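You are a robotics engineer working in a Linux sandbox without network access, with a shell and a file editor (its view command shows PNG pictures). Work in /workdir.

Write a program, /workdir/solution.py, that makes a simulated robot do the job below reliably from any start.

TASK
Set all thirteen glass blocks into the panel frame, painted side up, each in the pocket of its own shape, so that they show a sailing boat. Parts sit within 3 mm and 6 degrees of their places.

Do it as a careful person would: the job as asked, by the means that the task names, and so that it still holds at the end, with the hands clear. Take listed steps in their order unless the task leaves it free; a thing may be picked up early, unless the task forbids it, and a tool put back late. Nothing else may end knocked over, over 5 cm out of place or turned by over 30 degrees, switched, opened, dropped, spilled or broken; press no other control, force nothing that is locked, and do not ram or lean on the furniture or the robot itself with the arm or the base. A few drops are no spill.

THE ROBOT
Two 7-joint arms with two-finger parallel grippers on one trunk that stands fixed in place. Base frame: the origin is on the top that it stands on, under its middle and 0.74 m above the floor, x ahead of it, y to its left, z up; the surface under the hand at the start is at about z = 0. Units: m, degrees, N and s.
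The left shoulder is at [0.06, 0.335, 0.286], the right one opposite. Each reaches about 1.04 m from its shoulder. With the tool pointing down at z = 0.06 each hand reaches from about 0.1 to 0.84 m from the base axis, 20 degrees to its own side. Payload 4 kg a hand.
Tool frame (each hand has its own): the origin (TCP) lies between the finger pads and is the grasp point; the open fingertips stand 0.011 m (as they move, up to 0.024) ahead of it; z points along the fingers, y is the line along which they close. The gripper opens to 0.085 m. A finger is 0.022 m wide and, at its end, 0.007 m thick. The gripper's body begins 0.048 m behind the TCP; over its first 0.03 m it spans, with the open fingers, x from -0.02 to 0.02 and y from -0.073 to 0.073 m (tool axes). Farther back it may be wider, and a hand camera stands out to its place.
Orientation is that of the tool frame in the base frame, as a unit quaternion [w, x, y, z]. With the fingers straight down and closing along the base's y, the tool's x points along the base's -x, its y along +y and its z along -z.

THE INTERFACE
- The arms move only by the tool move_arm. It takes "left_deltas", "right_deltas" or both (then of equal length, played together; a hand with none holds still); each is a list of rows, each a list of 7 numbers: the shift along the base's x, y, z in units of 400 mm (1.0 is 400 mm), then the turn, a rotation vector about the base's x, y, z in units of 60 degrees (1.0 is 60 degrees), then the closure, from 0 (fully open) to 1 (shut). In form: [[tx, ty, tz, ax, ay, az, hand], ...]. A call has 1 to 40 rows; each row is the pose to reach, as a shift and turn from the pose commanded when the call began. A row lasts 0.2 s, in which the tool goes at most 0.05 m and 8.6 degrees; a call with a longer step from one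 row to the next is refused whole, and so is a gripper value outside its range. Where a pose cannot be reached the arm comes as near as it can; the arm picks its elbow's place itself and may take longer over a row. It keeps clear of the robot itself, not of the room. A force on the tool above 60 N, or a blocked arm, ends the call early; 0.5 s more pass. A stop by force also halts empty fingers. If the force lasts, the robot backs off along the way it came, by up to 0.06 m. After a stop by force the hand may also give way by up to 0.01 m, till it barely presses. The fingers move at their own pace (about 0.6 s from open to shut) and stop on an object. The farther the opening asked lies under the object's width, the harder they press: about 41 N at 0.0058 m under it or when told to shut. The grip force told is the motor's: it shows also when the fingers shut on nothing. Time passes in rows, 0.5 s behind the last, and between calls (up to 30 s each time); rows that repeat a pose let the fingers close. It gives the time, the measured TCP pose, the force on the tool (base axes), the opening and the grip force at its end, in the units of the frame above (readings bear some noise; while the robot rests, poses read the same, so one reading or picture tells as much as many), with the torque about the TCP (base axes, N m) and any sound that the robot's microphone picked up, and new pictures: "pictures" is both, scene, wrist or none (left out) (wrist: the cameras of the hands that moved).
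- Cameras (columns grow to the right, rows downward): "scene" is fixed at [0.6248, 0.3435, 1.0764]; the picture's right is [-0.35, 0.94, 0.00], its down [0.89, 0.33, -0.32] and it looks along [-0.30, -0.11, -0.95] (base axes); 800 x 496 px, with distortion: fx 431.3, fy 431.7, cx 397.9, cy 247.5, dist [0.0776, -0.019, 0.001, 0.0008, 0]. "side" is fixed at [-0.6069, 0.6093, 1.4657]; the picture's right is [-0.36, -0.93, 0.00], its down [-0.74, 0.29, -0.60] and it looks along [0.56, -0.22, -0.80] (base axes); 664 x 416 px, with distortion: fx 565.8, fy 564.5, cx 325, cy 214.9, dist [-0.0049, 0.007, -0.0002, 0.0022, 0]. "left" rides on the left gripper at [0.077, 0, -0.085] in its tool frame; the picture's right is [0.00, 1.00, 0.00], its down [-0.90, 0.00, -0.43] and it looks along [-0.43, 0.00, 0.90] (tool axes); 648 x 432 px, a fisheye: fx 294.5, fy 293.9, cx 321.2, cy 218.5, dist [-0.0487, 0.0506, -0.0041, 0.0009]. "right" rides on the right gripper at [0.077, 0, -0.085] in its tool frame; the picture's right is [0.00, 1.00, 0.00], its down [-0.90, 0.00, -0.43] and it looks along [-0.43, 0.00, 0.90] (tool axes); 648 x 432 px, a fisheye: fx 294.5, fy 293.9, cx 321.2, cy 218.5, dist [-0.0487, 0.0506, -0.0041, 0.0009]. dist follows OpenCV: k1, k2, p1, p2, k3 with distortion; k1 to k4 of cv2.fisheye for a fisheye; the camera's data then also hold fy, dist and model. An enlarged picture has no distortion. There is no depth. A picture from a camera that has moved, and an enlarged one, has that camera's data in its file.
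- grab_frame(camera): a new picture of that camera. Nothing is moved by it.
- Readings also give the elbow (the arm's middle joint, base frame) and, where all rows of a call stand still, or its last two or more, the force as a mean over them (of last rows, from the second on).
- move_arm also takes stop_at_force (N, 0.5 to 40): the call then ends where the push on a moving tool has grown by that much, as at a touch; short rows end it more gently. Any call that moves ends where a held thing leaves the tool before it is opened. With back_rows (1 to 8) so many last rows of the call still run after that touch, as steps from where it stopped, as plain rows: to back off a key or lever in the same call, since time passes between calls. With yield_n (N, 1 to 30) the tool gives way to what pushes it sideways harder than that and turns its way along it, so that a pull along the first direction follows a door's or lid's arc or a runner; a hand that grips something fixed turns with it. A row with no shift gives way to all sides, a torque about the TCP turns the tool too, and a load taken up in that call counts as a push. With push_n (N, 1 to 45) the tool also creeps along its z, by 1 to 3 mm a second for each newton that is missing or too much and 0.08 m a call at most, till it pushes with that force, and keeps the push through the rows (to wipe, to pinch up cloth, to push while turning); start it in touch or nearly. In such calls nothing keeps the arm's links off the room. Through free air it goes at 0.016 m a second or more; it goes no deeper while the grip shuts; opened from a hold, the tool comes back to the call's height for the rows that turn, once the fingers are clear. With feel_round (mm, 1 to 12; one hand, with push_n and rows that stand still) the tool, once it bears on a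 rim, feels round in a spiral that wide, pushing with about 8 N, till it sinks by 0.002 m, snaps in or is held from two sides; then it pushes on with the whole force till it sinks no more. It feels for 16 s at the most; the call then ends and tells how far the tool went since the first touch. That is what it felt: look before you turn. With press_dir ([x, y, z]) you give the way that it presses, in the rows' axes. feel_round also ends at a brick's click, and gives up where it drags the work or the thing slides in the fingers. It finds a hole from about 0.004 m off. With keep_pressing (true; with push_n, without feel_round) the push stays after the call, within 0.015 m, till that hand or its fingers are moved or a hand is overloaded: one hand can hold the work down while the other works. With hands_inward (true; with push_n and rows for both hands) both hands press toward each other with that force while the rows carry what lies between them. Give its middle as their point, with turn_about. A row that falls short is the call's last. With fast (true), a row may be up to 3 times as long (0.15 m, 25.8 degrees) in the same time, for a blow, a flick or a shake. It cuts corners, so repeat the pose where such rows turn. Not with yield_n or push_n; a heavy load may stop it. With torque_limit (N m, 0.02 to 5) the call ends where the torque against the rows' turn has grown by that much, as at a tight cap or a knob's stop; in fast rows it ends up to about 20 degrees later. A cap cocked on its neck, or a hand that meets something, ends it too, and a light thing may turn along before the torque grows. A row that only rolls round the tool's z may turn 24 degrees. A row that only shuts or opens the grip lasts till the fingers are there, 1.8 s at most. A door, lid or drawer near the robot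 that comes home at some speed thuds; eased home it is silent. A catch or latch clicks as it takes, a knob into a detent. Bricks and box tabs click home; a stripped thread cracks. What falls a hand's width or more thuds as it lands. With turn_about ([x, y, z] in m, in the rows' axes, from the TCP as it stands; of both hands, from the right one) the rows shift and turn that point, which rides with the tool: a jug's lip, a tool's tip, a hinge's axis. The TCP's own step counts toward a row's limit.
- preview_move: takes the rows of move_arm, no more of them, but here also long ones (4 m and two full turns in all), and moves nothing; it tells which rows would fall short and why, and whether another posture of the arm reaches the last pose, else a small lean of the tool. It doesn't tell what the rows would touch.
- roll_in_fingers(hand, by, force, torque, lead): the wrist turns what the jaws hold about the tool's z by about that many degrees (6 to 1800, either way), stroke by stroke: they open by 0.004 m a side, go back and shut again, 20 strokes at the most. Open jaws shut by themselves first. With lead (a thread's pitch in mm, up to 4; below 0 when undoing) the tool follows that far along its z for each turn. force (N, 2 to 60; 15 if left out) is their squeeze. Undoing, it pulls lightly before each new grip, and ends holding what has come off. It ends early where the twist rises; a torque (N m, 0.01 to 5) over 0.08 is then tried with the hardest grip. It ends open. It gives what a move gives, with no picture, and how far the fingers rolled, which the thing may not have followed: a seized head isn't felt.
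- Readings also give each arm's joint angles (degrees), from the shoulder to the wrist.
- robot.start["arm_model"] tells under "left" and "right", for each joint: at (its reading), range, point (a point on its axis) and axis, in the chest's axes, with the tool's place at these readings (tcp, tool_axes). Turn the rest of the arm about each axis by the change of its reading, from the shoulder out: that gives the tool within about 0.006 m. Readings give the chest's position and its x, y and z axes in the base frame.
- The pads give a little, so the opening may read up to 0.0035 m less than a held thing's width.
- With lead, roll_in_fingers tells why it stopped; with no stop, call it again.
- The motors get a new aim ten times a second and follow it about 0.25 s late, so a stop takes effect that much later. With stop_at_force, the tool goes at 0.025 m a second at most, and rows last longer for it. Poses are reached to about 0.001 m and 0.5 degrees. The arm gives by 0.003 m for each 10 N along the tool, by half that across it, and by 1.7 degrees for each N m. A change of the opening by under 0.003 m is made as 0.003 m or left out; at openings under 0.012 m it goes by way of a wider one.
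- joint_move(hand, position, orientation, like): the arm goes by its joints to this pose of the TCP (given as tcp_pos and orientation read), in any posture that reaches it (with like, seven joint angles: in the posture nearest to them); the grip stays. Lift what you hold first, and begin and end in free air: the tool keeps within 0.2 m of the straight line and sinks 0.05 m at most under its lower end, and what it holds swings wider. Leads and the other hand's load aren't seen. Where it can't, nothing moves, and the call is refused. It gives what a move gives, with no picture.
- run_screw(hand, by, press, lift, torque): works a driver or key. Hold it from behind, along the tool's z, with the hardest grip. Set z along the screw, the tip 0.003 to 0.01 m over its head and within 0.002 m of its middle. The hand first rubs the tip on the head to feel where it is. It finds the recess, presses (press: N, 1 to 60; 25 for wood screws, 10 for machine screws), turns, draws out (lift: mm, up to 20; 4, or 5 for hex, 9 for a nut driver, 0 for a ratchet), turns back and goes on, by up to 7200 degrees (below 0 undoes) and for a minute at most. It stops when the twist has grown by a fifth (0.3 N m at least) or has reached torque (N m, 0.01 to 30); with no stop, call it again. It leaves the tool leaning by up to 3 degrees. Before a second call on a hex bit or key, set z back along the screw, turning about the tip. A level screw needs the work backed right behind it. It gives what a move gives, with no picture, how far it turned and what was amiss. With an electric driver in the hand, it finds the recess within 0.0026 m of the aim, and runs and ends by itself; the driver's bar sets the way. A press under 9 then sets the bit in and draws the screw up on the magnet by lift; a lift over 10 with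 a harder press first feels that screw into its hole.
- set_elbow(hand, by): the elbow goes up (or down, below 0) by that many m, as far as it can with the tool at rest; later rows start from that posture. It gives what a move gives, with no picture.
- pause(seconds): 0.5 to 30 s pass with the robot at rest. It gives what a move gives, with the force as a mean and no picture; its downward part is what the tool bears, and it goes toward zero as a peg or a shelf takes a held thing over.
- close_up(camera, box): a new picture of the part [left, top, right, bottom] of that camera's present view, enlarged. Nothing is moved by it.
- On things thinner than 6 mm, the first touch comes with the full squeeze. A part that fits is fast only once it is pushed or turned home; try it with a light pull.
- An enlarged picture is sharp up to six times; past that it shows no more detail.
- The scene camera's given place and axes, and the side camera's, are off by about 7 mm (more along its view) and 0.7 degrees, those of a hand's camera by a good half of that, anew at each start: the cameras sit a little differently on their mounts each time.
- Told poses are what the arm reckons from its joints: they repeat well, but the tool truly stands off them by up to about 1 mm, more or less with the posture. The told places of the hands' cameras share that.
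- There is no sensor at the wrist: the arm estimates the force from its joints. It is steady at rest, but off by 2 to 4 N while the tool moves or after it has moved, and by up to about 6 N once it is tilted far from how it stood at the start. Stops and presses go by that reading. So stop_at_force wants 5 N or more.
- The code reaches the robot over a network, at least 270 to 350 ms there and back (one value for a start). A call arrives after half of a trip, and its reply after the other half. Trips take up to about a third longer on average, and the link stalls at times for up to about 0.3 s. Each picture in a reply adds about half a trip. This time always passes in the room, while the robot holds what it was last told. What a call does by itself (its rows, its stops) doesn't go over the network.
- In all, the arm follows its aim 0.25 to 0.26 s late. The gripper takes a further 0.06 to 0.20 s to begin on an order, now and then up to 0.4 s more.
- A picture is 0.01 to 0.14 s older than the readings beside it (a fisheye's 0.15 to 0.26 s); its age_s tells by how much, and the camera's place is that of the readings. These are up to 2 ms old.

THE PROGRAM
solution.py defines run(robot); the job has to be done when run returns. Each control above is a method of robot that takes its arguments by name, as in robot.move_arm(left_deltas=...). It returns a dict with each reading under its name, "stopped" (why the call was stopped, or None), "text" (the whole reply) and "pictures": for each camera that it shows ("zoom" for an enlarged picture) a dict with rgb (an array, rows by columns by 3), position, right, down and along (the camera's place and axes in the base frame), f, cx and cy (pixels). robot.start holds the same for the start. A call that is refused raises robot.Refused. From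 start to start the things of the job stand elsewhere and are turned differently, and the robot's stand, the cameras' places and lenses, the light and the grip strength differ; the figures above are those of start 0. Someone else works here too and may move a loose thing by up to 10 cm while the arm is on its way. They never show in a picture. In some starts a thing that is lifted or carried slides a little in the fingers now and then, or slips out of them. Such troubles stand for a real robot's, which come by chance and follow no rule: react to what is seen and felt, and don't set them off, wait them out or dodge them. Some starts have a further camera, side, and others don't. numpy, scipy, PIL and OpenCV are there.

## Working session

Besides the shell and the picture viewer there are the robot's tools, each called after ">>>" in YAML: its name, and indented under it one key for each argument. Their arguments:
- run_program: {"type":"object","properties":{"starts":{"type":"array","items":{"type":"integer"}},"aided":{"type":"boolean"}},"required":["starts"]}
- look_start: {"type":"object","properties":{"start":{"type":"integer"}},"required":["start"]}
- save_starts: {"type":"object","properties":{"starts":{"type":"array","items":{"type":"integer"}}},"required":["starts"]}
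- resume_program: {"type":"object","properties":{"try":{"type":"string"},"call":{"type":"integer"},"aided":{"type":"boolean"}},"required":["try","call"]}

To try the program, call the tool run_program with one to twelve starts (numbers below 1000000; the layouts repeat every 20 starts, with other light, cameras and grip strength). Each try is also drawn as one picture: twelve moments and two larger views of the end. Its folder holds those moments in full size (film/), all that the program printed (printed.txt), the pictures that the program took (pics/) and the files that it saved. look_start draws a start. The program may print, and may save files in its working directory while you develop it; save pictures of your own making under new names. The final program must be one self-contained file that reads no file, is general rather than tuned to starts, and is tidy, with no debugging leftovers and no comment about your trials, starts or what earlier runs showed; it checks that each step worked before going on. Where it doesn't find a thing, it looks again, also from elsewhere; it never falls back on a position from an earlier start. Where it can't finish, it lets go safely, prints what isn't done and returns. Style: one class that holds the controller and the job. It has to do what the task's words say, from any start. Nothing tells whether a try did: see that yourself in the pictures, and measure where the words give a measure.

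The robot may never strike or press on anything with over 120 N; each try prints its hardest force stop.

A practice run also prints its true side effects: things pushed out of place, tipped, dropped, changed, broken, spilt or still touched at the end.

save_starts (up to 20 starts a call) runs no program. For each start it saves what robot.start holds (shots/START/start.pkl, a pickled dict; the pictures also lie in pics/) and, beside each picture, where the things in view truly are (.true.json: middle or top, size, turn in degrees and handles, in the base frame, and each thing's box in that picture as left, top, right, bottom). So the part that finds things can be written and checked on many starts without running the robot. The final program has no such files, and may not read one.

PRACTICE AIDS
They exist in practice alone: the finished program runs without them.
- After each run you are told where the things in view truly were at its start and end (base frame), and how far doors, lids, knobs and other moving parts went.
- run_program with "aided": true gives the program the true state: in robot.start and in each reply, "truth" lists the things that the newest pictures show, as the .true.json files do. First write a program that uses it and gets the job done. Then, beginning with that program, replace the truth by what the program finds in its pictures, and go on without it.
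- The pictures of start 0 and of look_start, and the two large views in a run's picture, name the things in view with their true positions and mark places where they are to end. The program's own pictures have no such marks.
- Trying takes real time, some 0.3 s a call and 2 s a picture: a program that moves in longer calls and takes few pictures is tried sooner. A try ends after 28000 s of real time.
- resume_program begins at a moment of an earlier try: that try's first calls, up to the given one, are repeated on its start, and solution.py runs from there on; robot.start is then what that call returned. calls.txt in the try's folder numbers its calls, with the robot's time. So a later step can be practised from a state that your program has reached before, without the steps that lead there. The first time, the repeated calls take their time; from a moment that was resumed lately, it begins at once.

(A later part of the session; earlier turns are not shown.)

```bash
cd /workdir/dev; wc -l p*.py; cat p7_job.py
```

```text
   15 p0_head.py
  182 p1_geo.py
   43 p2_cam.py
  234 p3_vis.py
  212 p4_det.py
  180 p5_kin.py
  259 p6_plan.py
  648 p7_job.py
 1773 total

# ----------------------------------------------------------------------------- the job

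# Rows without filled neighbours leave more room for the fingers, so every other row comes first.
ORDER = sorted(SHAPES, key=lambda name: (0, 2, 3, 1).index(SHAPES[name].row))
MOST_TRIES = 10
TOUCH_FORCE = 8
WIDE_RADIUS, CLOSE_RADIUS = 0.14, 0.05  # of the patch of table in which a block is looked for


class Glazier:
    """The controller of both arms and their cameras, and the job that they do."""

    def __init__(self, robot):
        self.robot = robot
        start = robot.start
        chest = pose(start["chest position"])
        chest[:3, :3] = Rotation.from_matrix(np.transpose(start["chest axes"])).as_matrix()
        self.arms = [SimpleNamespace(name=name, chain=make_chain(start["arm_model"][name], chest),
                                     closure=0.0, heading=0.0) for name in ("left", "right")]
        self.read(start)
        for arm in self.arms:
            arm.mount = inverse(arm.tool) @ told_pose(start["pictures"][arm.name])
        self.cameras = {name: SimpleNamespace(lens=lens_of(picture), correction=np.eye(4), wood=None)
                        for name, picture in start["pictures"].items()}
        self.fixed_cameras = [name for name in self.cameras if name not in ("left", "right")]
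        self.table = None  # the outline of the table
        self.frame = None  # the pose of the frame
        self.places = {}  # the poses of the loose blocks, as far as they are known
        self.seated = []  # the blocks that were seen in their pockets
        self.mirages = []  # names and poses of blocks that turned out not to be there
        self.setbacks = {name: [] for name in SHAPES}  # the kinds of grip that came to nothing
        self.tries = dict.fromkeys(SHAPES, 0)

    # ------------------------------------------------------------------------- moving

    def read(self, reply):
        for arm in self.arms:
            arm.tool = pose(reply[f"{arm.name}_tcp_pos"])
            arm.tool[:3, :3] = Rotation.from_quat(np.roll(reply[f"{arm.name}_orientation"], -1)).as_matrix()
            arm.joints = np.radians(reply[f"{arm.name}_joint angles"])
            arm.opening = reply[f"{arm.name}_width"]

    def other(self, arm):
        return self.arms[arm is self.arms[0]]

    def room_for(self, arm, with_other_arm=False):
        other = self.other(arm)
        balls = [TRUNK_BALLS, [HEAD_BALL], other.chain.column]
        if with_other_arm:
            balls.append(arm_balls(other.chain, other.joints))
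        return SimpleNamespace(outline=self.table, balls=np.vstack(balls))

    def play(self, arm, rows, **options):
        """Has an arm play some rows. Tells if it was neither refused nor stopped."""
        try:
            reply = self.robot.move_arm(**{f"{arm.name}_deltas": rows}, **options)
        except self.robot.Refused:
            return False
        self.read(reply)
        return not reply["stopped"]

    def move(self, arm, poses, opening=None, feeling=False):
        """Moves the tool through poses, if need be slowly and only until it touches. Tells if it arrived."""
        if opening is not None:
            arm.closure = closure_for(opening)
        steps, options = in_steps(arm.tool, poses) + poses[-1:], {"stop_at_force": TOUCH_FORCE} if feeling else {}
        for first in range(0, len(steps), 36):
            part = steps[first:first + 36]
            if not (self.play(arm, rows_through(arm.tool, part, arm.closure), **options)
                    and is_near(arm.tool, part[-1], 0.004, 2.5)):
                return False
        return True

    def set_opening(self, arm, opening):
        arm.closure = closure_for(opening)
        self.play(arm, [[0, 0, 0, 0, 0, 0, arm.closure]] * 3)

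    def rise(self, arm, by=HOVER):
        """Draws the tool back and up, slowly at first."""
        self.move(arm, [backed(arm.tool, height) for height in (0.004, RIM, by)])

    def in_reach(self, arm, poses):
        """Whether the robot itself holds that the tool can run through these poses."""
        orders = {f"{arm.name}_deltas": rows_through(arm.tool, poses, arm.closure)}
        try:
            return "fall short" not in self.robot.preview_move(**orders)["text"]
        except self.robot.Refused:
            return False

    def is_free(self, arm, poses):
        """Whether the arm stays clear of the room and of the other arm on its way through tool poses."""
        postures, able = follow(arm.chain, arm.joints[None], np.array([in_steps(arm.tool, poses)]))
        return able[0] and clearance(arm.chain, postures, self.room_for(arm, True), opening=arm.opening).min() > 0.003

    def swing(self, arm, way):
        """Leads an arm by its joints along a way, in pieces short enough that it cannot stray."""
        for start, end in zip(way, way[1:]):
            for joints in np.linspace(start, end, 2 + int(effort(start, end) / 0.9))[1:]:
                tool = forward(arm.chain, joints)[2]
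                try:
                    self.read(self.robot.joint_move(
                        hand=arm.name, position=tool[:3, 3].tolist(), like=np.degrees(joints).tolist(),
                        orientation=np.roll(Rotation.from_matrix(tool[:3, :3]).as_quat(), 1).tolist()))
                except self.robot.Refused:
                    return False
                if np.ptp(ball_centres(arm.chain, np.array([joints, arm.joints])), axis=0).max() > 0.04:
                    return False
        return True

    def stand_back(self, arm, balls):
        """Folds an arm away if it stands close to the space that some balls fill."""
        if ball_gap(ball_centres(arm.chain, arm.joints), BALL_RADII, balls) > EASY_GAP:
            return True
        rests = np.array([(heading, *fold, np.clip(arm.joints[6], -2.5, 2.5))
                          for heading in np.radians(np.arange(-150, 151, 15)) for fold in FOLDS])
        gap = ball_gap(ball_centres(arm.chain, rests), BALL_RADII, balls)
        cost = (tightness(np.minimum(gap, clearance(arm.chain, rests, self.room_for(arm), TRAVEL_FLOOR)))
                + 0.3 * effort(rests, arm.joints) - 4 * np.minimum(gap, 0.25))
        for best in np.argsort(cost)[:min(4, np.isfinite(cost).sum())]:
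            way = find_way(arm.chain, arm.joints, rests[best], self.room_for(arm, with_other_arm=True))
            if way is not None and self.swing(arm, way):
                return True
        return False

    def travel(self, arm, goal, onward=()):
        """Brings an empty hand's arm into a posture, with room for the postures that are to follow."""
        way = find_way(arm.chain, arm.joints, goal, self.room_for(arm))
        if way is None:
            return False
        swept = arm_balls(arm.chain, np.vstack([between(way, 14), *onward]))
        return self.stand_back(self.other(arm), swept) and self.swing(arm, way)

    def look_at(self, arms, point, distance, unlike=()):
        """Points one arm's camera at a point, if it can from another side than some headings. Returns that arm."""
        stands = np.array(list(itertools.product(np.radians(np.arange(0, 360, 30)), (0, 0.25, -0.35), (1, 1.4))))
        heading, pitch, farther = stands.T
        cost = np.abs(pitch) + 2 * farther + sum(2 * np.maximum(np.cos(heading - each) - 0.1, 0) for each in unlike)
        options = []
        for arm in arms:
            tools = np.array([pose(turn=(0, 0, yaw)) @ pose(turn=(0, tilt, 0)) @ POINTING_DOWN
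                              for yaw, tilt, _ in stands])
            cameras = tools @ arm.mount
            tools[:, :3, 3] = point - cameras[:, :3, 3] - distance * farther[:, None] * cameras[:, :3, 2]
            index, joints = solve_postures(arm.chain, tools, SWIVELS[:3])
            gap = clearance(arm.chain, joints, self.room_for(arm), TRAVEL_FLOOR)
            total = cost[index] + posture_cost(joints, arm.joints) + tightness(gap - 0.01)
            options += [(total[i], arm, joints[i], heading[index[i]])
                        for i in np.argsort(total)[:4] if np.isfinite(total[i])]
        for _, arm, joints, chosen in sorted(options, key=lambda option: option[0]):
            if self.travel(arm, joints):
                if arm.closure > 0:
                    self.set_opening(arm, FULL_OPENING)
                arm.heading = chosen
                return arm
        return None

    # ------------------------------------------------------------------------- seeing

    def view_of(self, name, picture, wide=True):
        """A camera's picture as a view in which the robot itself is left out."""
        camera = self.cameras[name]
        view = make_view(picture, camera.correction)
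        for arm in self.arms:
            if arm.name == name:
                for body in hand_bodies(arm.opening):
                    hide(view, apply(arm.tool, body))
            elif wide:
                hide_balls(view, arm_balls(arm.chain, arm.joints))
        if wide:
            hide_balls(view, np.vstack([TRUNK_BALLS, *(arm.chain.column for arm in self.arms)]))
        wood = wood_tone(view) if wide or camera.wood is None else None
        view.wood = camera.wood = camera.wood if wood is None else wood
        return view

    def wide_views(self, names):
        views = [self.view_of(name, self.robot.grab_frame(camera=name)["pictures"][name]) for name in names]
        return [view for view in views if view.wood is not None]

    def zoom(self, arm, points):
        """An enlarged view of some points through a hand's camera."""
        camera = self.cameras[arm.name]
        pixels = to_pixels(camera.lens, apply(inverse(arm.tool @ arm.mount @ camera.correction), points))
        low = np.clip(pixels.min(0), (70, 0), camera.lens.size - (180, 110))
        high = np.clip(pixels.max(0), low + 110, camera.lens.size - (70, 0))
        reply = self.robot.close_up(camera=arm.name, box=np.r_[low, high].astype(int).tolist())
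        return self.view_of(arm.name, reply["pictures"]["zoom"], wide=False)

    def table_points(self, spacing, margin):
        """A grid of points on the table that an arm can reach."""
        axes = [np.arange(low, high, spacing) for low, high in zip(self.table.min(0) + margin, self.table.max(0))]
        points = np.array(list(itertools.product(*axes)))
        reach = np.min([np.linalg.norm(points - arm.chain.shoulder[:2], axis=1) for arm in self.arms], 0)
        return points[(depth_inside(self.table, points) > margin - 0.001) & (reach < 0.85)]

    def sweep(self, near):
        """Yields wide views: first of the fixed cameras, then from over ever farther parts of the table."""
        yield self.wide_views(self.fixed_cameras)
        for point in sorted(self.table_points(0.24, 0.1), key=lambda point: np.linalg.norm(point - near[:2])):
            arm = self.look_at(self.arms, np.r_[point, 0], 0.33)
            if arm is not None:
                yield self.wide_views([arm.name, "scene"])

    def find_frame(self, views):
        """Finds the frame anywhere on the table in wide views."""
        middle, radius = (self.table.min(0) + self.table.max(0)) / 2, np.ptp(self.table, axis=0) / 2 - 0.16
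        for view in sorted(views, key=lambda view: view.pose[2, 3]):
            fit = spot_frame(view, middle, radius, np.radians(np.arange(0, 360, 4)), self.seated)
            if is_firm(fit) and fit.count > 300 - 20 * len(self.seated):
                self.frame = levelled(fit.pose, FRAME_TOP)
                return True
        return False

    def track_frame(self, view):
        """Measures the frame anew in a close view. Tells if it is still about where it was."""
        start, spread = levelled(self.frame, FRAME_TOP), (0.003, 0.003, 0.0003, 0.0015, 0.0015, 0.02)
        near, far = (fit_frame(view, start, spread, reach, self.seated) for reach in (0.002, 0.005))
        fit = near if is_firm(near) and near.count > 0.9 * far.count else far
        if is_firm(fit):
            self.frame = fit.pose
        return is_firm(fit)

    def calibrate(self, arm):
        """Finds how a hand's camera sits on its mount, from three views of the frame."""
        sights, headings = [], []
        for aim in ring(np.zeros(3), 0.045)[[0, 4, 8, 2, 6, 10, 1]]:
            if self.look_at([arm], apply(self.frame, aim), 0.26, headings[-2:]) is None:
                continue
            headings.append(arm.heading)
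            view = self.zoom(arm, apply(self.frame, at_height(inset(FRAME_OUTLINE, -0.02), 0)))
            fit = fit_frame(view, self.frame, (0.01, 0.01, 0.005, 0.015, 0.015, 0.04), 0.012)
            if not is_firm(fit):
                self.find_frame(self.wide_views([arm.name]))
                continue
            self.frame = levelled(fit.pose, FRAME_TOP)
            sights.append((view.told, inverse(view.pose) @ fit.pose))
            if len(sights) >= 3:
                correction, frame, miss = solve_mount(sights[-3:], self.frame)
                if miss < 4:
                    self.cameras[arm.name].correction, self.frame = correction, frame
                    return

    def get_bearings(self):
        """Finds the table, the frame and the blocks, and corrects the cameras on the frame."""
        views = {name: self.view_of(name, picture) for name, picture in self.robot.start["pictures"].items()}
        views = {name: view for name, view in views.items() if view.wood is not None}
        robot = np.vstack([np.vstack([arm.chain.column, arm_balls(arm.chain, arm.joints)]) for arm in self.arms])
        self.table = table_outline(views.values(), robot)
        if not (self.find_frame(views.values()) or any(map(self.find_frame, self.sweep(self.table.mean(0))))):
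            return False
        for arm in self.arms:
            self.calibrate(arm)
        for name, view in views.items():
            camera = self.cameras[name]
            if name in self.fixed_cameras:
                fit = spot_frame(view, self.frame[:3, 3], 0.03, yaw_of(self.frame) + np.radians([-2, 0, 2]))
                if is_firm(fit) and is_near(fit.pose, self.frame, 0.035, 3):
                    camera.correction = inverse(view.told) @ self.frame @ inverse(fit.pose) @ view.pose
            view.pose = view.told @ camera.correction
        self.table = table_outline(views.values(), robot)
        self.survey(views.values())
        return True

    def survey(self, views):
        """Notes rough places for the blocks that are missing, from wide views."""
        names = [name for name in SHAPES if name not in self.seated and name not in self.places]
        sightings = []
        for view in map(copy_of, views):
            hide(view, apply(self.frame, prism(FRAME_OUTLINE, -FRAME_TOP, 0.014 if self.seated else 0)), margin=1)
            sightings += search_blocks(view, names, self.table.min(0), self.table.max(0))
        self.places.update(share_out([
< truncated lines 281-390 >
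...print(self.frame, FRAME_CORNERS)] + [
            footprint(place, SHAPES[name].corners) for name, place in self.known_places().items() if name != without]

    def is_blocked(self, name):
        """Whether another block lies in or over a block's pocket."""
        points = np.vstack([outline(SHAPES[name].body * part, 0.005, 0)[0] for part in (1, 0.5)])
        return headroom(self.seats(name)[0], at_height(points, -0.01), self.bodies(name), 0.001) < 0

    def usable_grips(self, name, source, kinds, suits):
        """The best grip of each kind that leaves room for the hand at the source and suits what is to follow."""
        around = [body for body in self.bodies(name) if depth_inside(body[0], source[:2, 3]) > -0.15]
        usable = []
        for kind in kinds:
            for grip in sorted(kind, key=lambda grip: grip.cost):
                if has_room(source, grip, grip.spare, around, 0.003) and suits(grip):
                    grip.cost += 0.6 * self.setbacks[name].count(grip.kind) ** 2
                    usable.append(grip)
                    break
        return usable

    def cheapest(self, source, grips, ways):
        return cheapest_of(best_carry(arm, self.room_for(arm), source, grips, ways)
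                           for arm in self.arms if grips and ways)

    def carriers(self, name, place, grips):
        """For each arm that can lift a block at a place with one of the grips, its plan to do so."""
        plans = [best_carry(arm, self.room_for(arm), place, grips, ways_to(SHAPES[name], place, [place]))
                 for arm in self.arms if grips]
        return list(filter(None, plans))

    def seating_grips(self, name, source, pitches):
        """The grips with which the fingers have room both at a source and at the block's seat."""
        shape, seats, bodies = SHAPES[name], self.seats(name), self.bodies(name)
        grips = self.usable_grips(name, source, grips_of(shape, upright_holds(shape, [0]), pitches),
                                  lambda grip: fall_for(shape, seats[0] @ grip.pose, bodies) <= DEEPEST_FALL)
        gaps = np.zeros(len(grips))
        for arm in self.arms if grips else ():
            index, joints = solve_postures(arm.chain, [seat @ grip.pose for grip in grips for seat in seats], SWIVELS)
            gap = clearance(arm.chain, joints, self.room_for(arm), opening=shape.width)
            np.maximum.at(gaps, index // len(seats), gap)
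        for grip, gap in zip(grips, gaps):
            grip.cost += 0.5 * tightness(gap)
        return [grip for grip in grips if np.isfinite(grip.cost)]

    def direct_plan(self, name, source):
        """A plan to carry a block from a source to its pocket: with the hand upright if that is easy."""
        for pitches, winding in (((0,), False), (PITCHES, True)):
            ways = ways_to(SHAPES[name], source, self.seats(name), winding)
            plan = self.cheapest(source, self.seating_grips(name, source, pitches), ways)
            if plan and plan.gap > 0.03 and plan.grip.cost < 0.5:
                break
        return plan

    def free_points(self, name, source, carriers):
        """Yields places on the table with room for a block; first those that suit each of some groups of arms."""
        points = self.table_points(0.03, 0.13)
        free = np.linalg.norm(points, axis=1) > 0.2
        for polygon, _ in self.bodies(name):
            free &= depth_inside(polygon, points) < -SHAPES[name].radius - 0.025
        cost = sum(weight * np.linalg.norm(points - place[:2, 3], axis=1)
                   for weight, place in ((0.2, source), (0.1, self.seats(name)[0])))
        for plans in carriers:
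            cost += np.min([8 * (np.linalg.norm(points - plan.arm.chain.shoulder[:2], axis=1) - 0.48) ** 2
                            + 0.1 * plan.cost for plan in plans], 0)
        while free.any():
            point = points[free][cost[free].argmin()]
            free &= np.linalg.norm(points - point, axis=1) > 0.08
            yield point

    def relay_plan(self, name, source, rest, cost):
        """A plan to leave a block at a free place in a resting pose; if flat, so that it can go on to its pocket."""
        shape, seat, bodies, pitches = SHAPES[name], self.seats(name)[0], self.bodies(name), range(-50, 51, 10)
        kinds = [] if is_level(source) else grips_of(shape, tumbled_holds(shape, source), pitches)
        if is_level(rest) and tilt_of(source) < STEEPEST_LEAN:
            kinds += grips_of(shape, upright_holds(shape, (0, -25, 25, -50, 50, 90)), pitches, (0, -10, 10, -20, 20))
        grips = self.usable_grips(name, source, kinds, lambda grip: has_room(rest, grip, RELEASE_GAP, [], 0))
        takers = self.carriers(name, source, grips)
        setters = takers and self.carriers(name, seat, self.seating_grips(name, raised(seat, HOVER), PITCHES))
        if not (takers and (setters or self.is_blocked(name))):
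            return None
        plans = []
        for point in itertools.islice(self.free_points(name, source, [takers, setters or takers]), 8):
            goals = [flat_pose(*point, 0, yaw_of(source @ inverse(rest)) + turn) @ rest
                     for turn in np.radians(np.arange(0, 360, 45))]
            ways = []
            for way in sorted(ways_to(shape, source, goals), key=lambda way: way.cost)[:8]:
                way.relay, way.cost = True, way.cost + cost
                if not is_level(rest):
                    if all(has_room(way.goal, grip, RELEASE_GAP, bodies, 0.015) for grip in grips):
                        ways.append(way)
                elif onward := self.direct_plan(name, way.goal):
                    way.cost += onward.cost
                    ways.append(way)
                elif not setters:
                    ways.append(way)
            plans += filter(None, [self.cheapest(source, grips, ways)])
            if len(plans) == 3 or any(plan.gap > 0.02 for plan in plans):
                break
        return cheapest_of(plans)

    def plan_for(self, name):
        """The best next move of a block: into its pocket, flat on to the table, or part of the way to lying flat."""
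        source, blocked = self.places[name], self.is_blocked(name)
        if blocked and not self.on_frame(name, source):
            return None
        plans = [None if blocked else self.direct_plan(name, source)]
        for tilt, cost in zip(REST_TILTS, REST_COSTS):
            if tilt > max(1, tilt_of(source) - 0.4):
                cost += 2 * self.tries[name]  # merely shifting a tumbled block is less and less worth while
            if tilt < tilt_of(source) + 0.4 and not any(plan and plan.cost < cost + 1.5 for plan in plans):
                plans += [self.relay_plan(name, source, rest, cost) for rest in rests_of(SHAPES[name], tilt)]
        return cheapest_of(plans)

    # ------------------------------------------------------------------------- handling

    def holds(self, arm):
        return arm.opening > SQUEEZED + 0.004

    def take(self, arm, source, grip):
        """Lowers the hand round a block and grips it. If that fails, the hand lets go and comes up again."""
        above, tool = arm.tool, source @ grip.pose
        if (self.move(arm, [backed(tool, HOVER), backed(tool, 0.035)], opening=grip.width + grip.spare)
                and self.move(arm, [backed(tool, RIM), tool], feeling=True)):
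            self.set_opening(arm, SQUEEZED)
            if self.holds(arm) and arm.opening < grip.width + 0.002:
                return True
            self.set_opening(arm, grip.width + grip.spare)
        self.rise(arm, above[2, 3] - arm.tool[2, 3])
        return False

    def let_go(self, arm, name, place):
        """Opens the fingers a little, lifts the hand and looks where the block has come to rest."""
        self.set_opening(arm, arm.opening + RELEASE_GAP)
        self.rise(arm)
        self.verify(arm, name, place, 0.04)

    def set_down(self, arm, name, tool, place):
        """Lowers the held block towards a tool pose until it rests, and lets go. It should then lie at a place."""
        self.move(arm, [backed(tool, height) for height in (RIM, -0.001)], feeling=True)
        self.let_go(arm, name, place)

    def insert(self, arm, name, grip):
        """Measures the held block and the frame in one picture, and lowers the block into its pocket."""
        shape, misses = SHAPES[name], 0
        for lean in ((0.12, 0, 0), (-0.12, 0, 0), (0, 0.12, 0), (0, -0.12, 0)) * 2:
            held = arm.tool @ inverse(grip)
            view = self.zoom(arm, np.vstack([apply(held, prism(inset(shape.body, -0.012), 0, 0)),
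                                             ring(self.seats(name)[0][:3, 3] - (0, 0, 0.014), shape.radius + 0.03)]))
            measured = fit_held(view, shape, held)
            if measured is not None:
                held, grip = measured, inverse(measured) @ arm.tool
            hide(view, apply(held, prism(inset(shape.body, -0.001), -BLOCK_HEIGHT, 0)))
            tracked = self.track_frame(view)
            if not (tracked or self.find_frame(self.wide_views([arm.name, *self.fixed_cameras]))):
                return False
            seat = max(self.seats(name), key=lambda seat: seat[:3, 0] @ held[:3, 0])
            waiting = backed(seat @ grip, CARRY_HEIGHT - SEATED_TOP) @ inverse(grip)
            if measured is None or not tracked:
                waiting = waiting @ pose((0, 0, 0.005), lean)
            elif is_near(held, waiting, 0.012, 10):
                fall = fall_for(shape, seat @ grip, self.bodies(name))
                if fall > DEEPEST_FALL + 0.001 or misses == 3:
                    return False
                if self.lower(arm, waiting @ grip, seat @ grip, fall) and self.holds(arm):
                    self.let_go(arm, name, seat)
                    return True
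                misses += 1
                self.move(arm, [raised(arm.tool, 0.004), backed(seat @ grip, RIM + 0.002), waiting @ grip])
            if not (self.holds(arm) and self.is_free(arm, [waiting @ grip]) and self.move(arm, [waiting @ grip])):
                return False
        return False

    def lower(self, arm, waiting, seated, fall):
        """Lowers a block into its pocket, feeling round if it bears on the rim. Tells if it may be let go."""
        rim, deep_enough = backed(seated, RIM), seated[2, 3] + max(fall + 0.0015, DEEPEST_FALL)
        if self.move(arm, [waiting, rim], feeling=True):
            self.move(arm, [rim, backed(seated, fall)], feeling=True)
            if self.holds(arm) and arm.tool[2, 3] > deep_enough:
                self.play(arm, [[0, 0, 0, 0, 0, 0, arm.closure]] * 2,
                          push_n=TOUCH_FORCE, press_dir=[0, 0, -1], feel_round=4)
        return arm.tool[2, 3] < deep_enough

    def transfer(self, name, plan):
        """Carries out a plan, as far as what is seen and felt agrees with it."""
        arm, grip = plan.arm, plan.grip.pose
        self.setbacks[name].append(plan.grip.kind)
        if not (self.travel(arm, plan.postures[1], plan.postures) and self.verify(arm, name, plan.source, 0.03)):
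            return
        source = self.places.get(name)
        if source is None or not is_near(source, plan.source, 0.012, 10):
            self.setbacks[name].pop()
            return
        tools = list(stations(source, plan.way, grip))
        if not self.in_reach(arm, tools):
            return
        if not self.take(arm, source, plan.grip):
            self.verify(arm, name, source, 0.08)
            return
        del self.places[name]
        path = [raised(tools[0], 0.004), *tools[2:-3]]
        if self.move(arm, path) and self.holds(arm):
            if plan.way.relay:
                self.setbacks[name].clear()
                goal = plan.way.goal
                self.set_down(arm, name, goal @ grip, levelled(goal, BLOCK_HEIGHT) if tilt_of(goal) < 1 else goal)
                return
            if self.insert(arm, name, grip):
                return
        if self.holds(arm):
            reached = min(range(2, len(path)), key=lambda i: np.linalg.norm(path[i] - arm.tool))
            self.move(arm, path[reached:1:-1])
        if self.holds(arm):
            self.set_down(arm, name, source @ grip, source)
        else:
            place = levelled(arm.tool @ inverse(grip), BLOCK_HEIGHT)
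            print(f"The {name} block slipped out of the fingers.")
            self.rise(arm, 0.05)
            self.look_for(name, place)

    # ------------------------------------------------------------------------- the job

    def next_step(self, names):
        """Moves the first block for which there is a plan, or else searches for one. One that got lost comes first."""
        lost = [name for name in names if name not in self.places and 0 < self.tries[name] < 4]
        for name in lost or names:
            if name in self.places and (plan := self.plan_for(name)):
                self.tries[name] += 1
                self.transfer(name, plan)
                return
        name = min(lost or names, key=lambda name: (name in self.places, self.tries[name]))
        found = self.look_for(name, self.places[name]) if name in self.places else self.search(name)
        self.tries[name] += 2 if found else 4

    def check_panel(self):
        """Looks over the seated blocks once more. Tells if all of them still sit in their pockets."""
        doubtful = list(self.seated)
        arm = self.look_at(self.arms, self.frame[:3, 3], 0.24)
        if arm is not None and not self.track_frame(self.zoom(arm, ring(self.frame[:3, 3], 0.15))):
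            self.find_frame(self.wide_views([arm.name, *self.fixed_cameras]))
        for corner in FRAME_OUTLINE if arm is not None else ():
            view = self.zoom(arm, apply(self.frame, at_height(0.4 * corner + 0.65 * FRAME_OUTLINE, 0.014)))
            for name in list(doubtful):
                place = fit_resting(view, SHAPES[name], self.seats(name)[0])
                if place is not None and self.sits(name, place):
                    doubtful.remove(name)
        for name in doubtful:
            self.seated.remove(name)
            self.look_for(name, self.seats(name)[0])
        return all(name in self.seated for name in doubtful)

    def work(self):
        if not self.get_bearings():
            print("Not done: the frame was not found, so no block is set.")
            return
        for _ in range(3):
            while names := [name for name in ORDER if name not in self.seated and self.tries[name] < MOST_TRIES]:
                self.next_step(names)
            if self.check_panel():
                break
        for arm in self.arms:
            self.stand_back(arm, np.array([[*self.frame[:3, 3], 0.25]]))
        missing = [name for name in ORDER if name not in self.seated]
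        print(f"Not done: these blocks are not in their pockets: {', '.join(missing)}." if missing
              else "All thirteen blocks sit in their pockets.")


def run(robot):
    Glazier(robot).work()
```

```bash
cd /workdir/dev; sed -n 275,395p p7_job.py
```

```text
    def is_mirage(self, name, place):
        """Whether a block has been looked for in vain at a place more than once."""
        return sum(name == other and apart(place, where) < 0.02 for other, where in self.mirages) > 1

    def note(self, name, place):
        """Keeps the exact pose of a block, or counts it as seated."""
        self.places = {other: where for other, where in self.places.items()
                       if other != name and not is_near(where @ BLOCK_MIDDLE, place @ BLOCK_MIDDLE, 0.02, 181)}
        if self.sits(name, place):
            self.seated.append(name)
        elif is_near(place, levelled(place, BLOCK_HEIGHT), 0.0025, 4):
            self.places[name] = levelled(place, BLOCK_HEIGHT)
        else:
            self.places[name] = place

    def on_frame(self, name, place):
        """Whether a block reaches over the frame."""
        edge = at_height(outline(SHAPES[name].body, 0.005, 0)[0], -BLOCK_HEIGHT / 2)
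        return depth_inside(FRAME_OUTLINE, apply(inverse(self.frame) @ place, edge)).max() > 0.003

    def spot(self, view, name, guess, radius):
        """The exact pose of a block that lies level as guessed, or flat on the table nearby, or None.

        Other blocks that are seen flat on the table are noted, where no tumbled one is known to lie.
        """
        place = fit_resting(view, SHAPES[name], guess) if is_level(guess) else None
        if place is None and view.wood is not None:
            loose = [other for other in SHAPES if other not in self.seated]
            tumbled = [where for other, where in self.places.items() if other != name and not is_level(where)]
            for each in search_blocks(view, loose, guess[:2, 3] - radius, guess[:2, 3] + radius):
                exact = fit_resting(view, SHAPES[each.name], each.pose)
                if exact is None or self.on_frame(each.name, exact) or any(apart(exact, at) < 0.03 for at in tumbled):
                    continue
                if each.name == name:
                    place = exact
                else:
                    self.note(each.name, exact)
        return place

    def look_for(self, name, guess, radius=WIDE_RADIUS):
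        """Looks for a block round the pose that it last had, from several sides; in doubt, again more closely."""
        self.places.pop(name, None)
        views, headings, sightings, place = [], [], [], None
        while place is None and len(views) < 3 and (arm := self.look_at(self.arms, guess[:3, 3], 0.26, headings)):
            headings.append(arm.heading)
            view, frame = self.zoom(arm, ring(guess[:3, 3], radius)), self.frame
            if self.track_frame(view) and views:
                view.pose, self.frame = frame @ inverse(self.frame) @ view.pose, frame
            views.append(view)
            if (seen := self.spot(view, name, guess, radius)) is not None:
                place = next((seen for before in sightings if is_near(before, seen, 0.0025, 3)), None)
                sightings.append(seen)
        if place is None and len(views) > 1:
            hunch, score = fit_tumbled(views, SHAPES[name], guess[:3, 3], radius, list(self.known_places().values()))
            if score > 0.43:
                place = hunch
            elif score > 0.36 and radius > CLOSE_RADIUS and not sightings:
                return self.look_for(name, hunch, CLOSE_RADIUS)
        if place is None and sightings:
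            place = sightings[-1]
        if place is None:
            self.mirages.append((name, guess))
        else:
            self.note(name, place)
        return place is not None

    def verify(self, arm, name, guess, margin):
        """Measures a block from where the hand is. If it is not seen there, looks for it and returns False."""
        shape = SHAPES[name]
        view = self.zoom(arm, ring(guess[:3, 3], shape.radius + margin))
        place = self.spot(view, name, guess, shape.radius + margin) if is_level(guess) else None
        if place is None and (not is_level(guess) or guess[2, 3] > SEATED_TOP + 0.003):
            place = refit_tumbled(view, shape, guess)
        if place is None:
            self.look_for(name, guess)
            return False
        if apart(place, self.frame) < 0.17:
            hide(view, apply(place, shape.corners))
            self.track_frame(view)
        self.note(name, place)
        return True

    def search(self, name):
        """Looks for a missing block all over the table, and then closely on and round the frame."""
        for views in self.sweep(self.frame[:3, 3]):
            self.survey(views)
            if name in self.places:
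                return True
        corners = [self.frame @ pose((*corner, 0)) for corner in FRAME_OUTLINE]
        return any(self.look_for(name, guess) for guess in [self.seats(name)[0], *corners])

    # ------------------------------------------------------------------------- planning

    def seats(self, name):
        """The poses in which a block sits in its pocket."""
        return [self.frame @ SHAPES[name].seat @ pose(turn=(0, 0, turn)) for turn in SHAPES[name].symmetries]

    def sits(self, name, place):
        return any(is_near(place, seat, 0.0025, 4) for seat in self.seats(name))

    def known_places(self):
        return {**self.places, **{name: self.seats(name)[0] for name in self.seated}}

    def bodies(self, without):
        """The footprints of all that stands on the table, but for one block."""
        return [footprint(self.frame, FRAME_CORNERS)] + [
            footprint(place, SHAPES[name].corners) for name, place in self.known_places().items() if name != without]

    def is_blocked(self, name):
        """Whether another block lies in or over a block's pocket."""
        points = np.vstack([outline(SHAPES[name].body * part, 0.005, 0)[0] for part in (1, 0.5)])
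        return headroom(self.seats(name)[0], at_height(points, -0.01), self.bodies(name), 0.001) < 0

    def usable_grips(self, name, source, kinds, suits):
        """The best grip of each kind that leaves room for the hand at the source and suits what is to follow."""
        around = [body for body in self.bodies(name) if depth_inside(body[0], source[:2, 3]) > -0.15]
        usable = []
        for kind in kinds:
            for grip in sorted(kind, key=lambda grip: grip.cost):
                if has_room(source, grip, grip.spare, around, 0.003) and suits(grip):
```

```bash
cd /workdir/dev; cat p4_det.py
```

```text
def colour_gap(colours, tone, brightness=0.3):
    """The squared distance of colours from a paint's tone, in units of its usual scatter."""
    strength = np.hypot(tone[1], tone[2])
    spread = np.array([brightness, 0.04 + 0.1 * strength, 0.03 + 0.05 * strength], np.float32)
    return (((colours - tone.astype(np.float32)) / spread) ** 2).sum(-1)


def search_blocks(view, names, low, high, z=BLOCK_HEIGHT, step=0.002):
    """Rough sightings of level painted tops at one height: each a name, a pose and a score (0 to 1)."""
    top = top_view(view, low, high, z, step)
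    colours = tones(top.log) - view.wood.astype(np.float32)
    core, sightings = 2 * round(0.007 / step) + 1, []
    for name in names:
        shape = SHAPES[name]
        like = np.exp(-colour_gap(colours, shape.tone) / 8) * top.seen
        wide = 2 * round((shape.radius + 0.02) / step) + 1
        inner = cv2.blur(like, (core, core))
        answer = (inner - cv2.blur(like, (wide, wide))) * (inner > 0.45)
        for _ in range(3):
            _, height, _, place = cv2.minMaxLoc(answer)
            if height < 0.25:
                break
            cv2.circle(answer, place, round(1.5 * shape.radius / step), 0, -1)
            sightings.append(match_block(top, colours, shape, np.array(place), core // 2))
    return [sighting for sighting in sightings if sighting.score > 0.3]


def match_block(top, colours, shape, place, core):
    """Lays a shape over the patch of even colour around one place of a top view."""
    def around(half):
        first = np.maximum(place - half, 0)
        return first, np.s_[first[1]:place[1] + half + 1, first[0]:place[0] + half + 1]

    def draw(pattern, placed):
        fill(pattern, placed(inset(shape.paint, -0.008)), -1)
        fill(pattern, placed(inset(shape.paint, -0.4 * top.step)), 0)
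        fill(pattern, placed(inset(shape.paint, 0.6 * top.step)), 1)

    tone = np.median(colours[around(core)[1]].reshape(-1, 3), 0)
    first, window = around(round((2 * shape.radius + 0.01) / top.step))
    like = np.exp(-colour_gap(colours[window], tone, brightness=0.1) / 12)
    like = ((like - 0.5) * top.seen[window]).astype(np.float32)
    patch = SimpleNamespace(low=top.low + first * top.step, step=top.step, z=top.z)
    radius = shape.radius + 0.01
    _, rough = best_match(like, patch, draw, radius, np.radians(np.arange(0, 360, 7.5)))
    score, found = best_match(like, patch, draw, radius, yaw_of(rough) + np.radians([-5, -2.5, 0, 2.5, 5]))
    return SimpleNamespace(name=shape.name, pose=found, score=score - 0.02 * colour_gap(tone, shape.tone))


def share_out(sightings, names):
    """Gives each name the pose of one sighting, so that no place has two names and the scores are highest."""
    spots = []
    for sighting in sorted(sightings, key=lambda each: -each.score):
        spot = next((spot for spot in spots if apart(spot[0].pose, sighting.pose) < 0.028), None)
        if spot is None:
            spots.append([sighting])
        elif all(each.name != sighting.name for each in spot):
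            spot.append(sighting)
    best = {(names.index(each.name), column): each for column, spot in enumerate(spots) for each in spot}
    gains = np.zeros((len(names), len(spots)))
    for cell, sighting in best.items():
        gains[cell] = max(sighting.score - 0.45, 0)
    return {best[cell].name: best[cell].pose
            for cell in zip(*linear_sum_assignment(gains, maximize=True)) if gains[cell] > 0}


def spot_frame(view, middle, radius, angles, filled=()):
    """The best fit of the frame near a point, guessed from its lattice and from the blocks set in it."""
    low, high = middle[:2] - radius - 0.16, middle[:2] + radius + 0.16
    guesses = [search_frame(view, low, high, angles)[1]]
    seen = sorted(search_blocks(view, filled, low, high, SEATED_TOP), key=lambda each: -each.score)
    guesses += [each.pose @ inverse(SHAPES[each.name].seat) for each in seen[:5]]
    fits = [fit_frame(view, guess, (0.01, 0.01, 0.006, 0.01, 0.01, 0.06), 0.008, filled) for guess in guesses]
    return max(fits, key=lambda fit: fit.support * fit.count)


def fit_resting(view, shape, guess):
    """The exact pose of a block that lies about as guessed, or None."""
    fit = fit_paint(view, shape, guess, (0.004, 0.004, 0.001, 0.008, 0.008, 0.1), 0.003)
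    same_plane = abs(fit.pose[2, 3] - guess[2, 3]) < 0.0025 and fit.pose[:3, 2] @ guess[:3, 2] > 0.998
    return fit.pose if is_whole(fit, 0.25) and same_plane else None


def fit_held(view, shape, guess):
    """The exact pose of a block between the fingers, where it may have slid or swung, or None."""
    view = copy_of(view)
    view.open[:] = 1
    slides = itertools.product((0, -0.006, 0.006), (0, -0.005), np.radians([0, -12, 12, -25, 25, -40, 40]))
    for along, down, swing in sorted(slides, key=lambda slide: np.abs(slide) @ (1, 1, 0.03)):
        start = guess @ pose((along, 0, down - 0.005), (0, swing, 0)) @ pose((0, 0, 0.005))
        fit = fit_paint(view, shape, start, (0.004, 0.0015, 0.004, 0.02, 0.15, 0.02), 0.004)
        # Glare on the paint can pass for an edge, so a long slide has to show clearly.
        if is_whole(fit, 0.5 if is_near(fit.pose, guess, 0.0065, 6) else 0.7):
            return fit.pose
    # A finger's shadow can wipe out an edge. The others suffice for a block that has hardly moved.
    fit = fit_paint(view, shape, guess, (0.002, 0.001, 0.0005, 0.006, 0.012, 0.006), 0.004)
    return fit.pose if fit.support > 0.55 and sum(part > 0.4 for part in fit.groups.values()) >= 3 else None


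# ----------------------------------------------------------------------------- tumbled blocks

EDGE_WAYS = 12
# The edges of a block and of its paint: the corners that each joins, and the faces that meet in it.
EDGE_ENDS, EDGE_FACES = np.array(
    [((first + i, first + (i + 1) % 4), faces)
     for i in range(4) for first, faces in ((0, (i, 4)), (4, (i, 5)), (8, (5, 5)))]
    + [((i, i + 4), (i, (i - 1) % 4)) for i in range(4)]).swapaxes(0, 1)
# How much an edge counts when none, one or both of its faces are turned to the camera.
EDGE_WEIGHTS = np.where(EDGE_ENDS[:, :1] < 8, (0, 1, 0.5), (0.25, 0, 0.7))


def edge_scorer(view, shape, blur):
    """A function that tells how well a block's edges lie on those of an enlarged view, for many poses at once."""
    dx, dy = (cv2.Sobel(cv2.GaussianBlur(view.log, (0, 0), 0.8), -1, *order) for order in ((1, 0), (0, 1)))
    xx, xy, yy = (cv2.GaussianBlur((a * b).sum(2), (0, 0), 0.8) for a, b in ((dx, dx), (dx, dy), (dy, dy)))
    slope = np.sqrt(xx - yy + 2j * xy)
    slope *= 10 / max(np.median(np.abs(slope)), 0.01)
    plain = cv2.Canny(slope.real.astype(np.int16), slope.imag.astype(np.int16), 18, 32, L2gradient=True) == 0
    ways, scale = np.angle(slope * 1j) / np.pi * EDGE_WAYS, view.lens.focus[0] / view.pose[2, 3]
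    answers = np.zeros((EDGE_WAYS, *plain.shape), np.float32)
    for way, answer in enumerate(answers):
        distance = cv2.distanceTransform(np.uint8(plain | ((ways - way + 1) % EDGE_WAYS > 2)), cv2.DIST_L2, 3)
        near = np.maximum(1 - (np.minimum(distance, 1000) / float(blur * scale)) ** 2, 0)
        # Among many edges, lying near one means little.
        near -= 0.7 * cv2.blur(near, (int((0.012 + 2 * blur) * scale),) * 2)
        answer[1:-1, 1:-1] = (near * view.open)[1:-1, 1:-1]
    marks = np.vstack([shape.corners, at_height(shape.paint, 0)])

    def scores(poses):
        local = inverse(view.pose) @ poses
        turns = local[:, :3, :3].swapaxes(1, 2)
        corners = marks @ turns + local[:, None, :3, 3]
        facing = ((shape.normals @ turns) * corners[:, [0, 1, 2, 3, 0, 4]]).sum(2) < 0
        start, end = np.moveaxis(to_pixels(view.lens, corners).astype(np.float32)[:, EDGE_ENDS], 2, 0)
        line = end - start
        weight = (EDGE_WEIGHTS[np.arange(len(EDGE_ENDS)), facing[:, EDGE_FACES].sum(2)]
                  * np.minimum(np.linalg.norm(line, axis=2), 0.025 * scale))
        way = np.round(np.arctan2(line[..., 1], line[..., 0]) / np.pi * EDGE_WAYS).astype(int) % EDGE_WAYS
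        pixels = [np.clip(start + part * line + 0.5, 0, view.lens.size - 1).astype(int)
                  for part in (0.125, 0.375, 0.625, 0.875)]
        answer = np.mean([answers[way, each[..., 1], each[..., 0]] for each in pixels], 0)
        return (answer * weight).sum(1) / weight.sum(1)

    return scores


def about_middle(turns, shifts=0):
    """Changes of a block's pose that turn it about its middle and shift it."""
    changes = np.tile(np.eye(4), (len(turns), 1, 1))
    changes[:, :3, :3], changes[:, :3, 3] = turns.as_matrix(), shifts
    return BLOCK_MIDDLE @ changes @ inverse(BLOCK_MIDDLE)


def quarter_turned(poses, count):
    """The first poses that lie apart from each other, each turned in all the ways in which a box looks alike."""
    middles, chosen = (poses @ BLOCK_MIDDLE)[:, :3, 3], []
    marks = np.hstack([middles, 0.02 * poses[:, :3, 0], 0.02 * poses[:, :3, 2]])
    while len(poses) and len(chosen) < count:
        chosen.append(poses[0] @ about_middle(Rotation.create_group("O")))
        others = np.linalg.norm(marks - marks[0], axis=1) > 0.015
        poses, marks = poses[others], marks[others]
    return chosen


def fit_tumbled(views, shape, point, radius, others):
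    """The likeliest pose of a block that lies near a point in any attitude, clear of some others, and its score.

    Random poses climb towards the edges in several views, which are blurred less and less.
    The score is 1 where the paint then shows whole in two views.
    """
    def score(trials):
        low, middles = lowest(trials, shape.corners), (trials @ BLOCK_MIDDLE)[:, :3, 3]
        clash = np.maximum(np.abs(low - SEATED_TOP / 2) - SEATED_TOP / 2 - 0.002, 0) + sum(
            np.maximum(0.024 - np.linalg.norm(middles - (other @ BLOCK_MIDDLE)[:3, 3], axis=1), 0) for other in others)
        return np.mean([scorer(trials) for scorer in scorers], 0) - 50 * clash

    def scattered(count):
        middles = random.uniform((-radius, -radius, 0.011), (radius, radius, 0.045), (count, 3)) + (*point[:2], 0)
        trials = about_middle(Rotation.random(count, random), middles - BLOCK_MIDDLE[:3, 3])
        trials[:, 2, 3] -= np.minimum(lowest(trials, shape.corners), 0)
        return trials[np.argsort(-score(trials))[:count // 50]]

    random, poses = np.random.default_rng(0), None
    stages = ((0.007, 0, 0, 12), (0.004, 2500, 30, 25), (0.002, 400, 15, 40), (0.001, 200, 0, 60))
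    for blur, kept, flipped, rounds in stages:
        scorers = [edge_scorer(view, shape, blur) for view in views]
        if poses is None:
            poses = np.concatenate([scattered(10000) for _ in range(90)])
        else:
            poses = poses[np.argsort(-score(poses))[:kept]]
            poses = np.concatenate([poses, *2 * quarter_turned(poses, flipped)])
        scores = score(poses)
        for _ in range(rounds):
            turns, shifts = 0.7 * blur * random.normal(size=(2, len(poses), 3)) * random.random((len(poses), 1))
            trials = poses @ about_middle(Rotation.from_rotvec(turns / 0.02), shifts)
            gains = score(trials)
            poses[gains > scores], scores = trials[gains > scores], np.maximum(gains, scores)
    best, whole = poses[scores.argmax()], 0
    for view in views:
        fit = fit_paint(view, shape, best, (0.002, 0.002, 0.0015, 0.05, 0.05, 0.05), 0.003)
        if best[2, 2] > 0.5 and is_whole(fit, 0.7):
            best, whole = fit.pose, whole + 1
    return best, 1.0 if whole > 1 else scores.max()


def refit_tumbled(view, shape, guess):
    """The exact place of a block that still lies in its guessed attitude, or None."""
    steps = np.arange(-0.005, 0.0051, 0.0005)
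    poses = np.array([shifted(guess, (x, y, 0)) for x, y in itertools.product(steps, steps)])
    scores = edge_scorer(view, shape, 0.0015)(poses)
    return poses[scores.argmax()] if scores.max() > 0.35 else None
```

```bash
cd /workdir/dev; cat rl.py; cat t_any4.py; cat show.py; cat hook.py; ls ../runs/018_start100 | head -30
```

```text
from lib import *
def recs(run):
    """run: '011_start5' or 11"""
    pat='%03d_*'%run if isinstance(run,int) else run
    return pickle.load(open(glob.glob('/workdir/runs/%s/views.pkl'%pat)[0],'rb'))
def getview(r):
    p=dict(r['picture']); p['rgb']=cv2.imdecode(r['png'],1); v=make_view(p,r['correction']); v.open=cv2.imdecode(r['open'],0); v.wood=r['wood']; return v
def shown(v): return (v.rgb*np.where(v.open[...,None],1,[1,.7,1.0])).astype(np.uint8)
if __name__=='__main__':
    import sys
    R=recs(sys.argv[1]); I=list(map(int,sys.argv[2:]))
    n=len(I); cols=1 if n==1 else 2 if n<=4 else 3 if n<=6 else 4
    sheet([shown(getview(R[i])) for i in I],'/tmp/a.png',cols=cols,size=(700,700) if n<=4 else (600,600) if n<=6 else (440,440),labels=I)
from drops import *
import time
def wire(im,view,shape,P,M,col):
    uv=project(view,apply(P,shape.corners))@M[:,:2].T+M[:,2]
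    for a,b in EDGE_ENDS:
        if a<8: cv2.line(im,*[tuple(np.round(uv[k]*16).astype(int).tolist()) for k in(a,b)],col if min(a,b)<4 else (255,255,0),1,cv2.LINE_AA,4)
def crop(view,c,shape=None,P=None,S=300):
    uv=project(view,c); r=view.lens.focus[0]*.065/np.linalg.norm(view.pose[:3,3]-c); h=S/2
    M=np.array([[h/r,0,h-uv[0]*h/r],[0,h/r,h-uv[1]*h/r]]); im=cv2.warpAffine(view.rgb.astype(np.uint8),M,(S,S),flags=cv2.INTER_CUBIC)
    if P is not None: wire(im,view,shape,P,M,(255,0,255))
    return im
def truecen(sh,P):
    b=sh.body; return apply(P,[*(b.min(0)+b.max(0))/2,-.011])
if __name__=='__main__':
  ims=[];lab=[]
  for run,v,n in [('015_start42',35,'white'),('015_start42',49,'pale blue'),('015_start40',45,'right sky'),('015_start40',83,'red')]:
    R=recs(run); t=tmatch(R[v]['truth'],n); c=np.array(t['centre']); print(run,n,t['centre'],t['tilt'],t['foot_top_z'])
    for i in range(v-2,v+1): ims.append(crop(getview(R[i]),c)); lab.append('%s %d t%d'%(n,i,t['tilt']))
  sheet(ims,'/tmp/b.png',cols=6,labels=lab)
import cv2,numpy as np
def sheet(ims,path,cols=3,size=None,rgb=True,labels=None):
    ims=[np.ascontiguousarray(i[...,::-1] if rgb and i.ndim==3 else i) for i in ims]
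    ims=[cv2.cvtColor(i,cv2.COLOR_GRAY2BGR) if i.ndim==2 else i for i in ims]
    if size is None: size=(ims[0].shape[1],ims[0].shape[0])
    ims=[cv2.resize(i,size,interpolation=cv2.INTER_AREA if i.shape[1]>size[0] else cv2.INTER_CUBIC) for i in ims]
    if labels:
        for i,l in zip(ims,labels): cv2.putText(i,str(l),(3,14),0,0.45,(0,255,255),1)
    while len(ims)%cols: ims.append(np.zeros_like(ims[0]))
    cv2.imwrite(path,np.vstack([np.hstack(ims[k:k+cols]) for k in range(0,len(ims),cols)]))


# ======================= development hook (not part of the final program)
import pickle as _pk, time as _tm, traceback as _tb
_LOG=open('trace.txt','w'); _REC=[]; _ST=SimpleNamespace(n=0,t=0,depth=0,truth={},pic=None)
def _say(*a):
    print('%3d %6.1f'%(_ST.n,_ST.t),'  '*_ST.depth+' '.join(str(x) for x in a),file=_LOG,flush=True)
def _p(x):
    if isinstance(x,np.ndarray) and x.shape==(4,4): return '<%.1f %.1f %.1f y%.1f t%.1f>'%(*(x[:3,3]*1000),np.degrees(yaw_of(x)),np.degrees(tilt_of(x)))
    if isinstance(x,np.ndarray): return str(np.round(x,3).tolist()) if x.size<8 else 'arr%s'%(x.shape,)
    if isinstance(x,SimpleNamespace):
        if hasattr(x,'way'): return 'plan(%s kind=%s gcost=%.2f turn=%.0f b=%s l=%s gap=%.3f cost=%.2f q=%s goal=%s)'%(x.arm.name,[x.grip.kind[0]]+np.round(np.degrees(x.grip.kind[1:])).tolist(),x.grip.cost,np.degrees(x.way.turn),x.way.bulge,x.way.lag,x.gap,x.cost,np.round(np.degrees(x.postures[1])).tolist(),_p(x.way.goal))
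        if hasattr(x,'support'): return 'fit(%s s=%.2f n=%d %s)'%(_p(x.pose),x.support,x.count,{k:round(v,2) for k,v in x.groups.items()})
        return getattr(x,'name','ns')
    if isinstance(x,(list,tuple)): return '['+', '.join(_p(y) for y in x[:3])+(' ..%d'%len(x) if len(x)>3 else '')+']'
    if isinstance(x,float): return '%.4f'%x
    return str(x)[:60]
def _wrap(f,name,skip,pre):
    def g(*a,**k):
        if pre: _say(name,*[_p(x) for x in a[skip:]])
        _ST.depth+=1; t=_tm.process_time()
        try: r=f(*a,**k)
        finally: _ST.depth-=1
        t=_tm.process_time()-t
        if not pre or r is not None: _say('=',name,*([] if pre else [_p(x) for x in a[skip:skip+1]]),'->',_p(r),'(%.1fs)'%t if t>.5 else '')
        return r
    return g
for _n in 'transfer insert lower let_go set_down take look_for search verify calibrate check_panel find_frame look_at'.split(): setattr(Glazier,_n,_wrap(getattr(Glazier,_n),_n,1,True))
for _n in 'direct_plan relay_plan stand_back travel in_reach is_free'.split(): setattr(Glazier,_n,_wrap(getattr(Glazier,_n),_n,1,False))
for _n in 'fit_frame fit_resting fit_held fit_tumbled refit_tumbled solve_mount'.split(): globals()[_n]=_wrap(globals()[_n],_n,1,False)
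_fp=fit_paint
def fit_paint(view,shape,*a):
    r=_fp(view,shape,*a)
    if r.support>.55 or _ST.depth<0: _say('paint',shape.name,_p(r))
    return r
_vo=Glazier.view_of
def _view_of(self,name,picture,wide=True):
    v=_vo(self,name,picture,wide)
    _REC.append(dict(call=_ST.n,cam=name,wide=wide,picture={k:x for k,x in picture.items() if k!='rgb'},correction=self.cameras[name].correction,wood=v.wood,
        png=cv2.imencode('.png',np.asarray(picture['rgb']))[1],open=cv2.imencode('.png',v.open)[1],frame=self.frame,places=dict(self.places),seated=list(self.seated),table=self.table,
        arms={a.name:(a.tool,a.joints,a.opening) for a in self.arms},truth=_ST.truth))
    _say('view',len(_REC)-1,name,'wide' if wide else 'zoom')
    return v
Glazier.view_of=_view_of
_no=Glazier.note
def _note(self,name,place):
    _no(self,name,place)
    t=min((twist_of(inverse(s)@place) for s in self.seats(name)),key=np.linalg.norm)
    _say('note',name,_p(place),'SEATED' if name in self.seated else '',(np.round(t[:3]*1000,2),np.round(np.degrees(t[3:]),2)) if np.linalg.norm(t[:3])<.03 else '')
Glazier.note=_note
class _Robot:
    def __init__(s,r): s.r=r; s.start=r.start; s.Refused=r.Refused
    def __getattr__(s,n):
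        def f(**k):
            try: r=getattr(s.r,n)(**k)
            except s.Refused as e:
                _say('REFUSED',n,e,k if n=='joint_move' else ''); raise
            _ST.n+=1; _ST.t=r.get('time_s',_ST.t)
            if 'truth' in r: _ST.truth=r['truth']
            h=k.get('hand') or ('left' if 'left_deltas' in k else 'right')
            if n in('move_arm','joint_move'):
                extra=[l for l in r['text'].split('\n') if not any(l.startswith(p) for p in('time_s','left_','right_','chest','left joints allow','right joints allow'))]
                _say(n+('(feel_round)' if 'feel_round' in k else ''),h,len(k.get(h+'_deltas',[])) or '',r[h+'_tcp_pos'],'w',r[h+'_width'],'F',r[h+'_contact_force'],'g',r[h+'_grip_force'],'q',r[h+'_joint angles'],
                     'dq %.1f dx %.0f'%(np.abs(np.array(k['like'])-r[h+'_joint angles']).max(),1000*np.ptp(ball_centres(_ST.g.arms[h=='right'].chain,np.radians([k['like'],r[h+'_joint angles']])),axis=0).max()) if 'like' in k else '','STOP '+str(r['stopped']) if r['stopped'] else '',*extra)
            elif n=='preview_move' and 'fall short' in r['text']: _say(n,r['text'][:500])
            return r
        return f
def run(robot):
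    t=_tm.time()
    try: _ST.g=Glazier(_Robot(robot)); _ST.g.work()
    except Exception: _tb.print_exc(); _say(_tb.format_exc())
    finally:
        _pk.dump(_REC,open('views.pkl','wb')); print('calls',_ST.n,'views',len(_REC),'robot time %.0f'%_ST.t,'real %.0f'%(_tm.time()-t),'cpu %.0f'%_tm.process_time())
calls.txt
film
film.png
pics
printed.txt
solution.py
trace.txt
views.pkl
```

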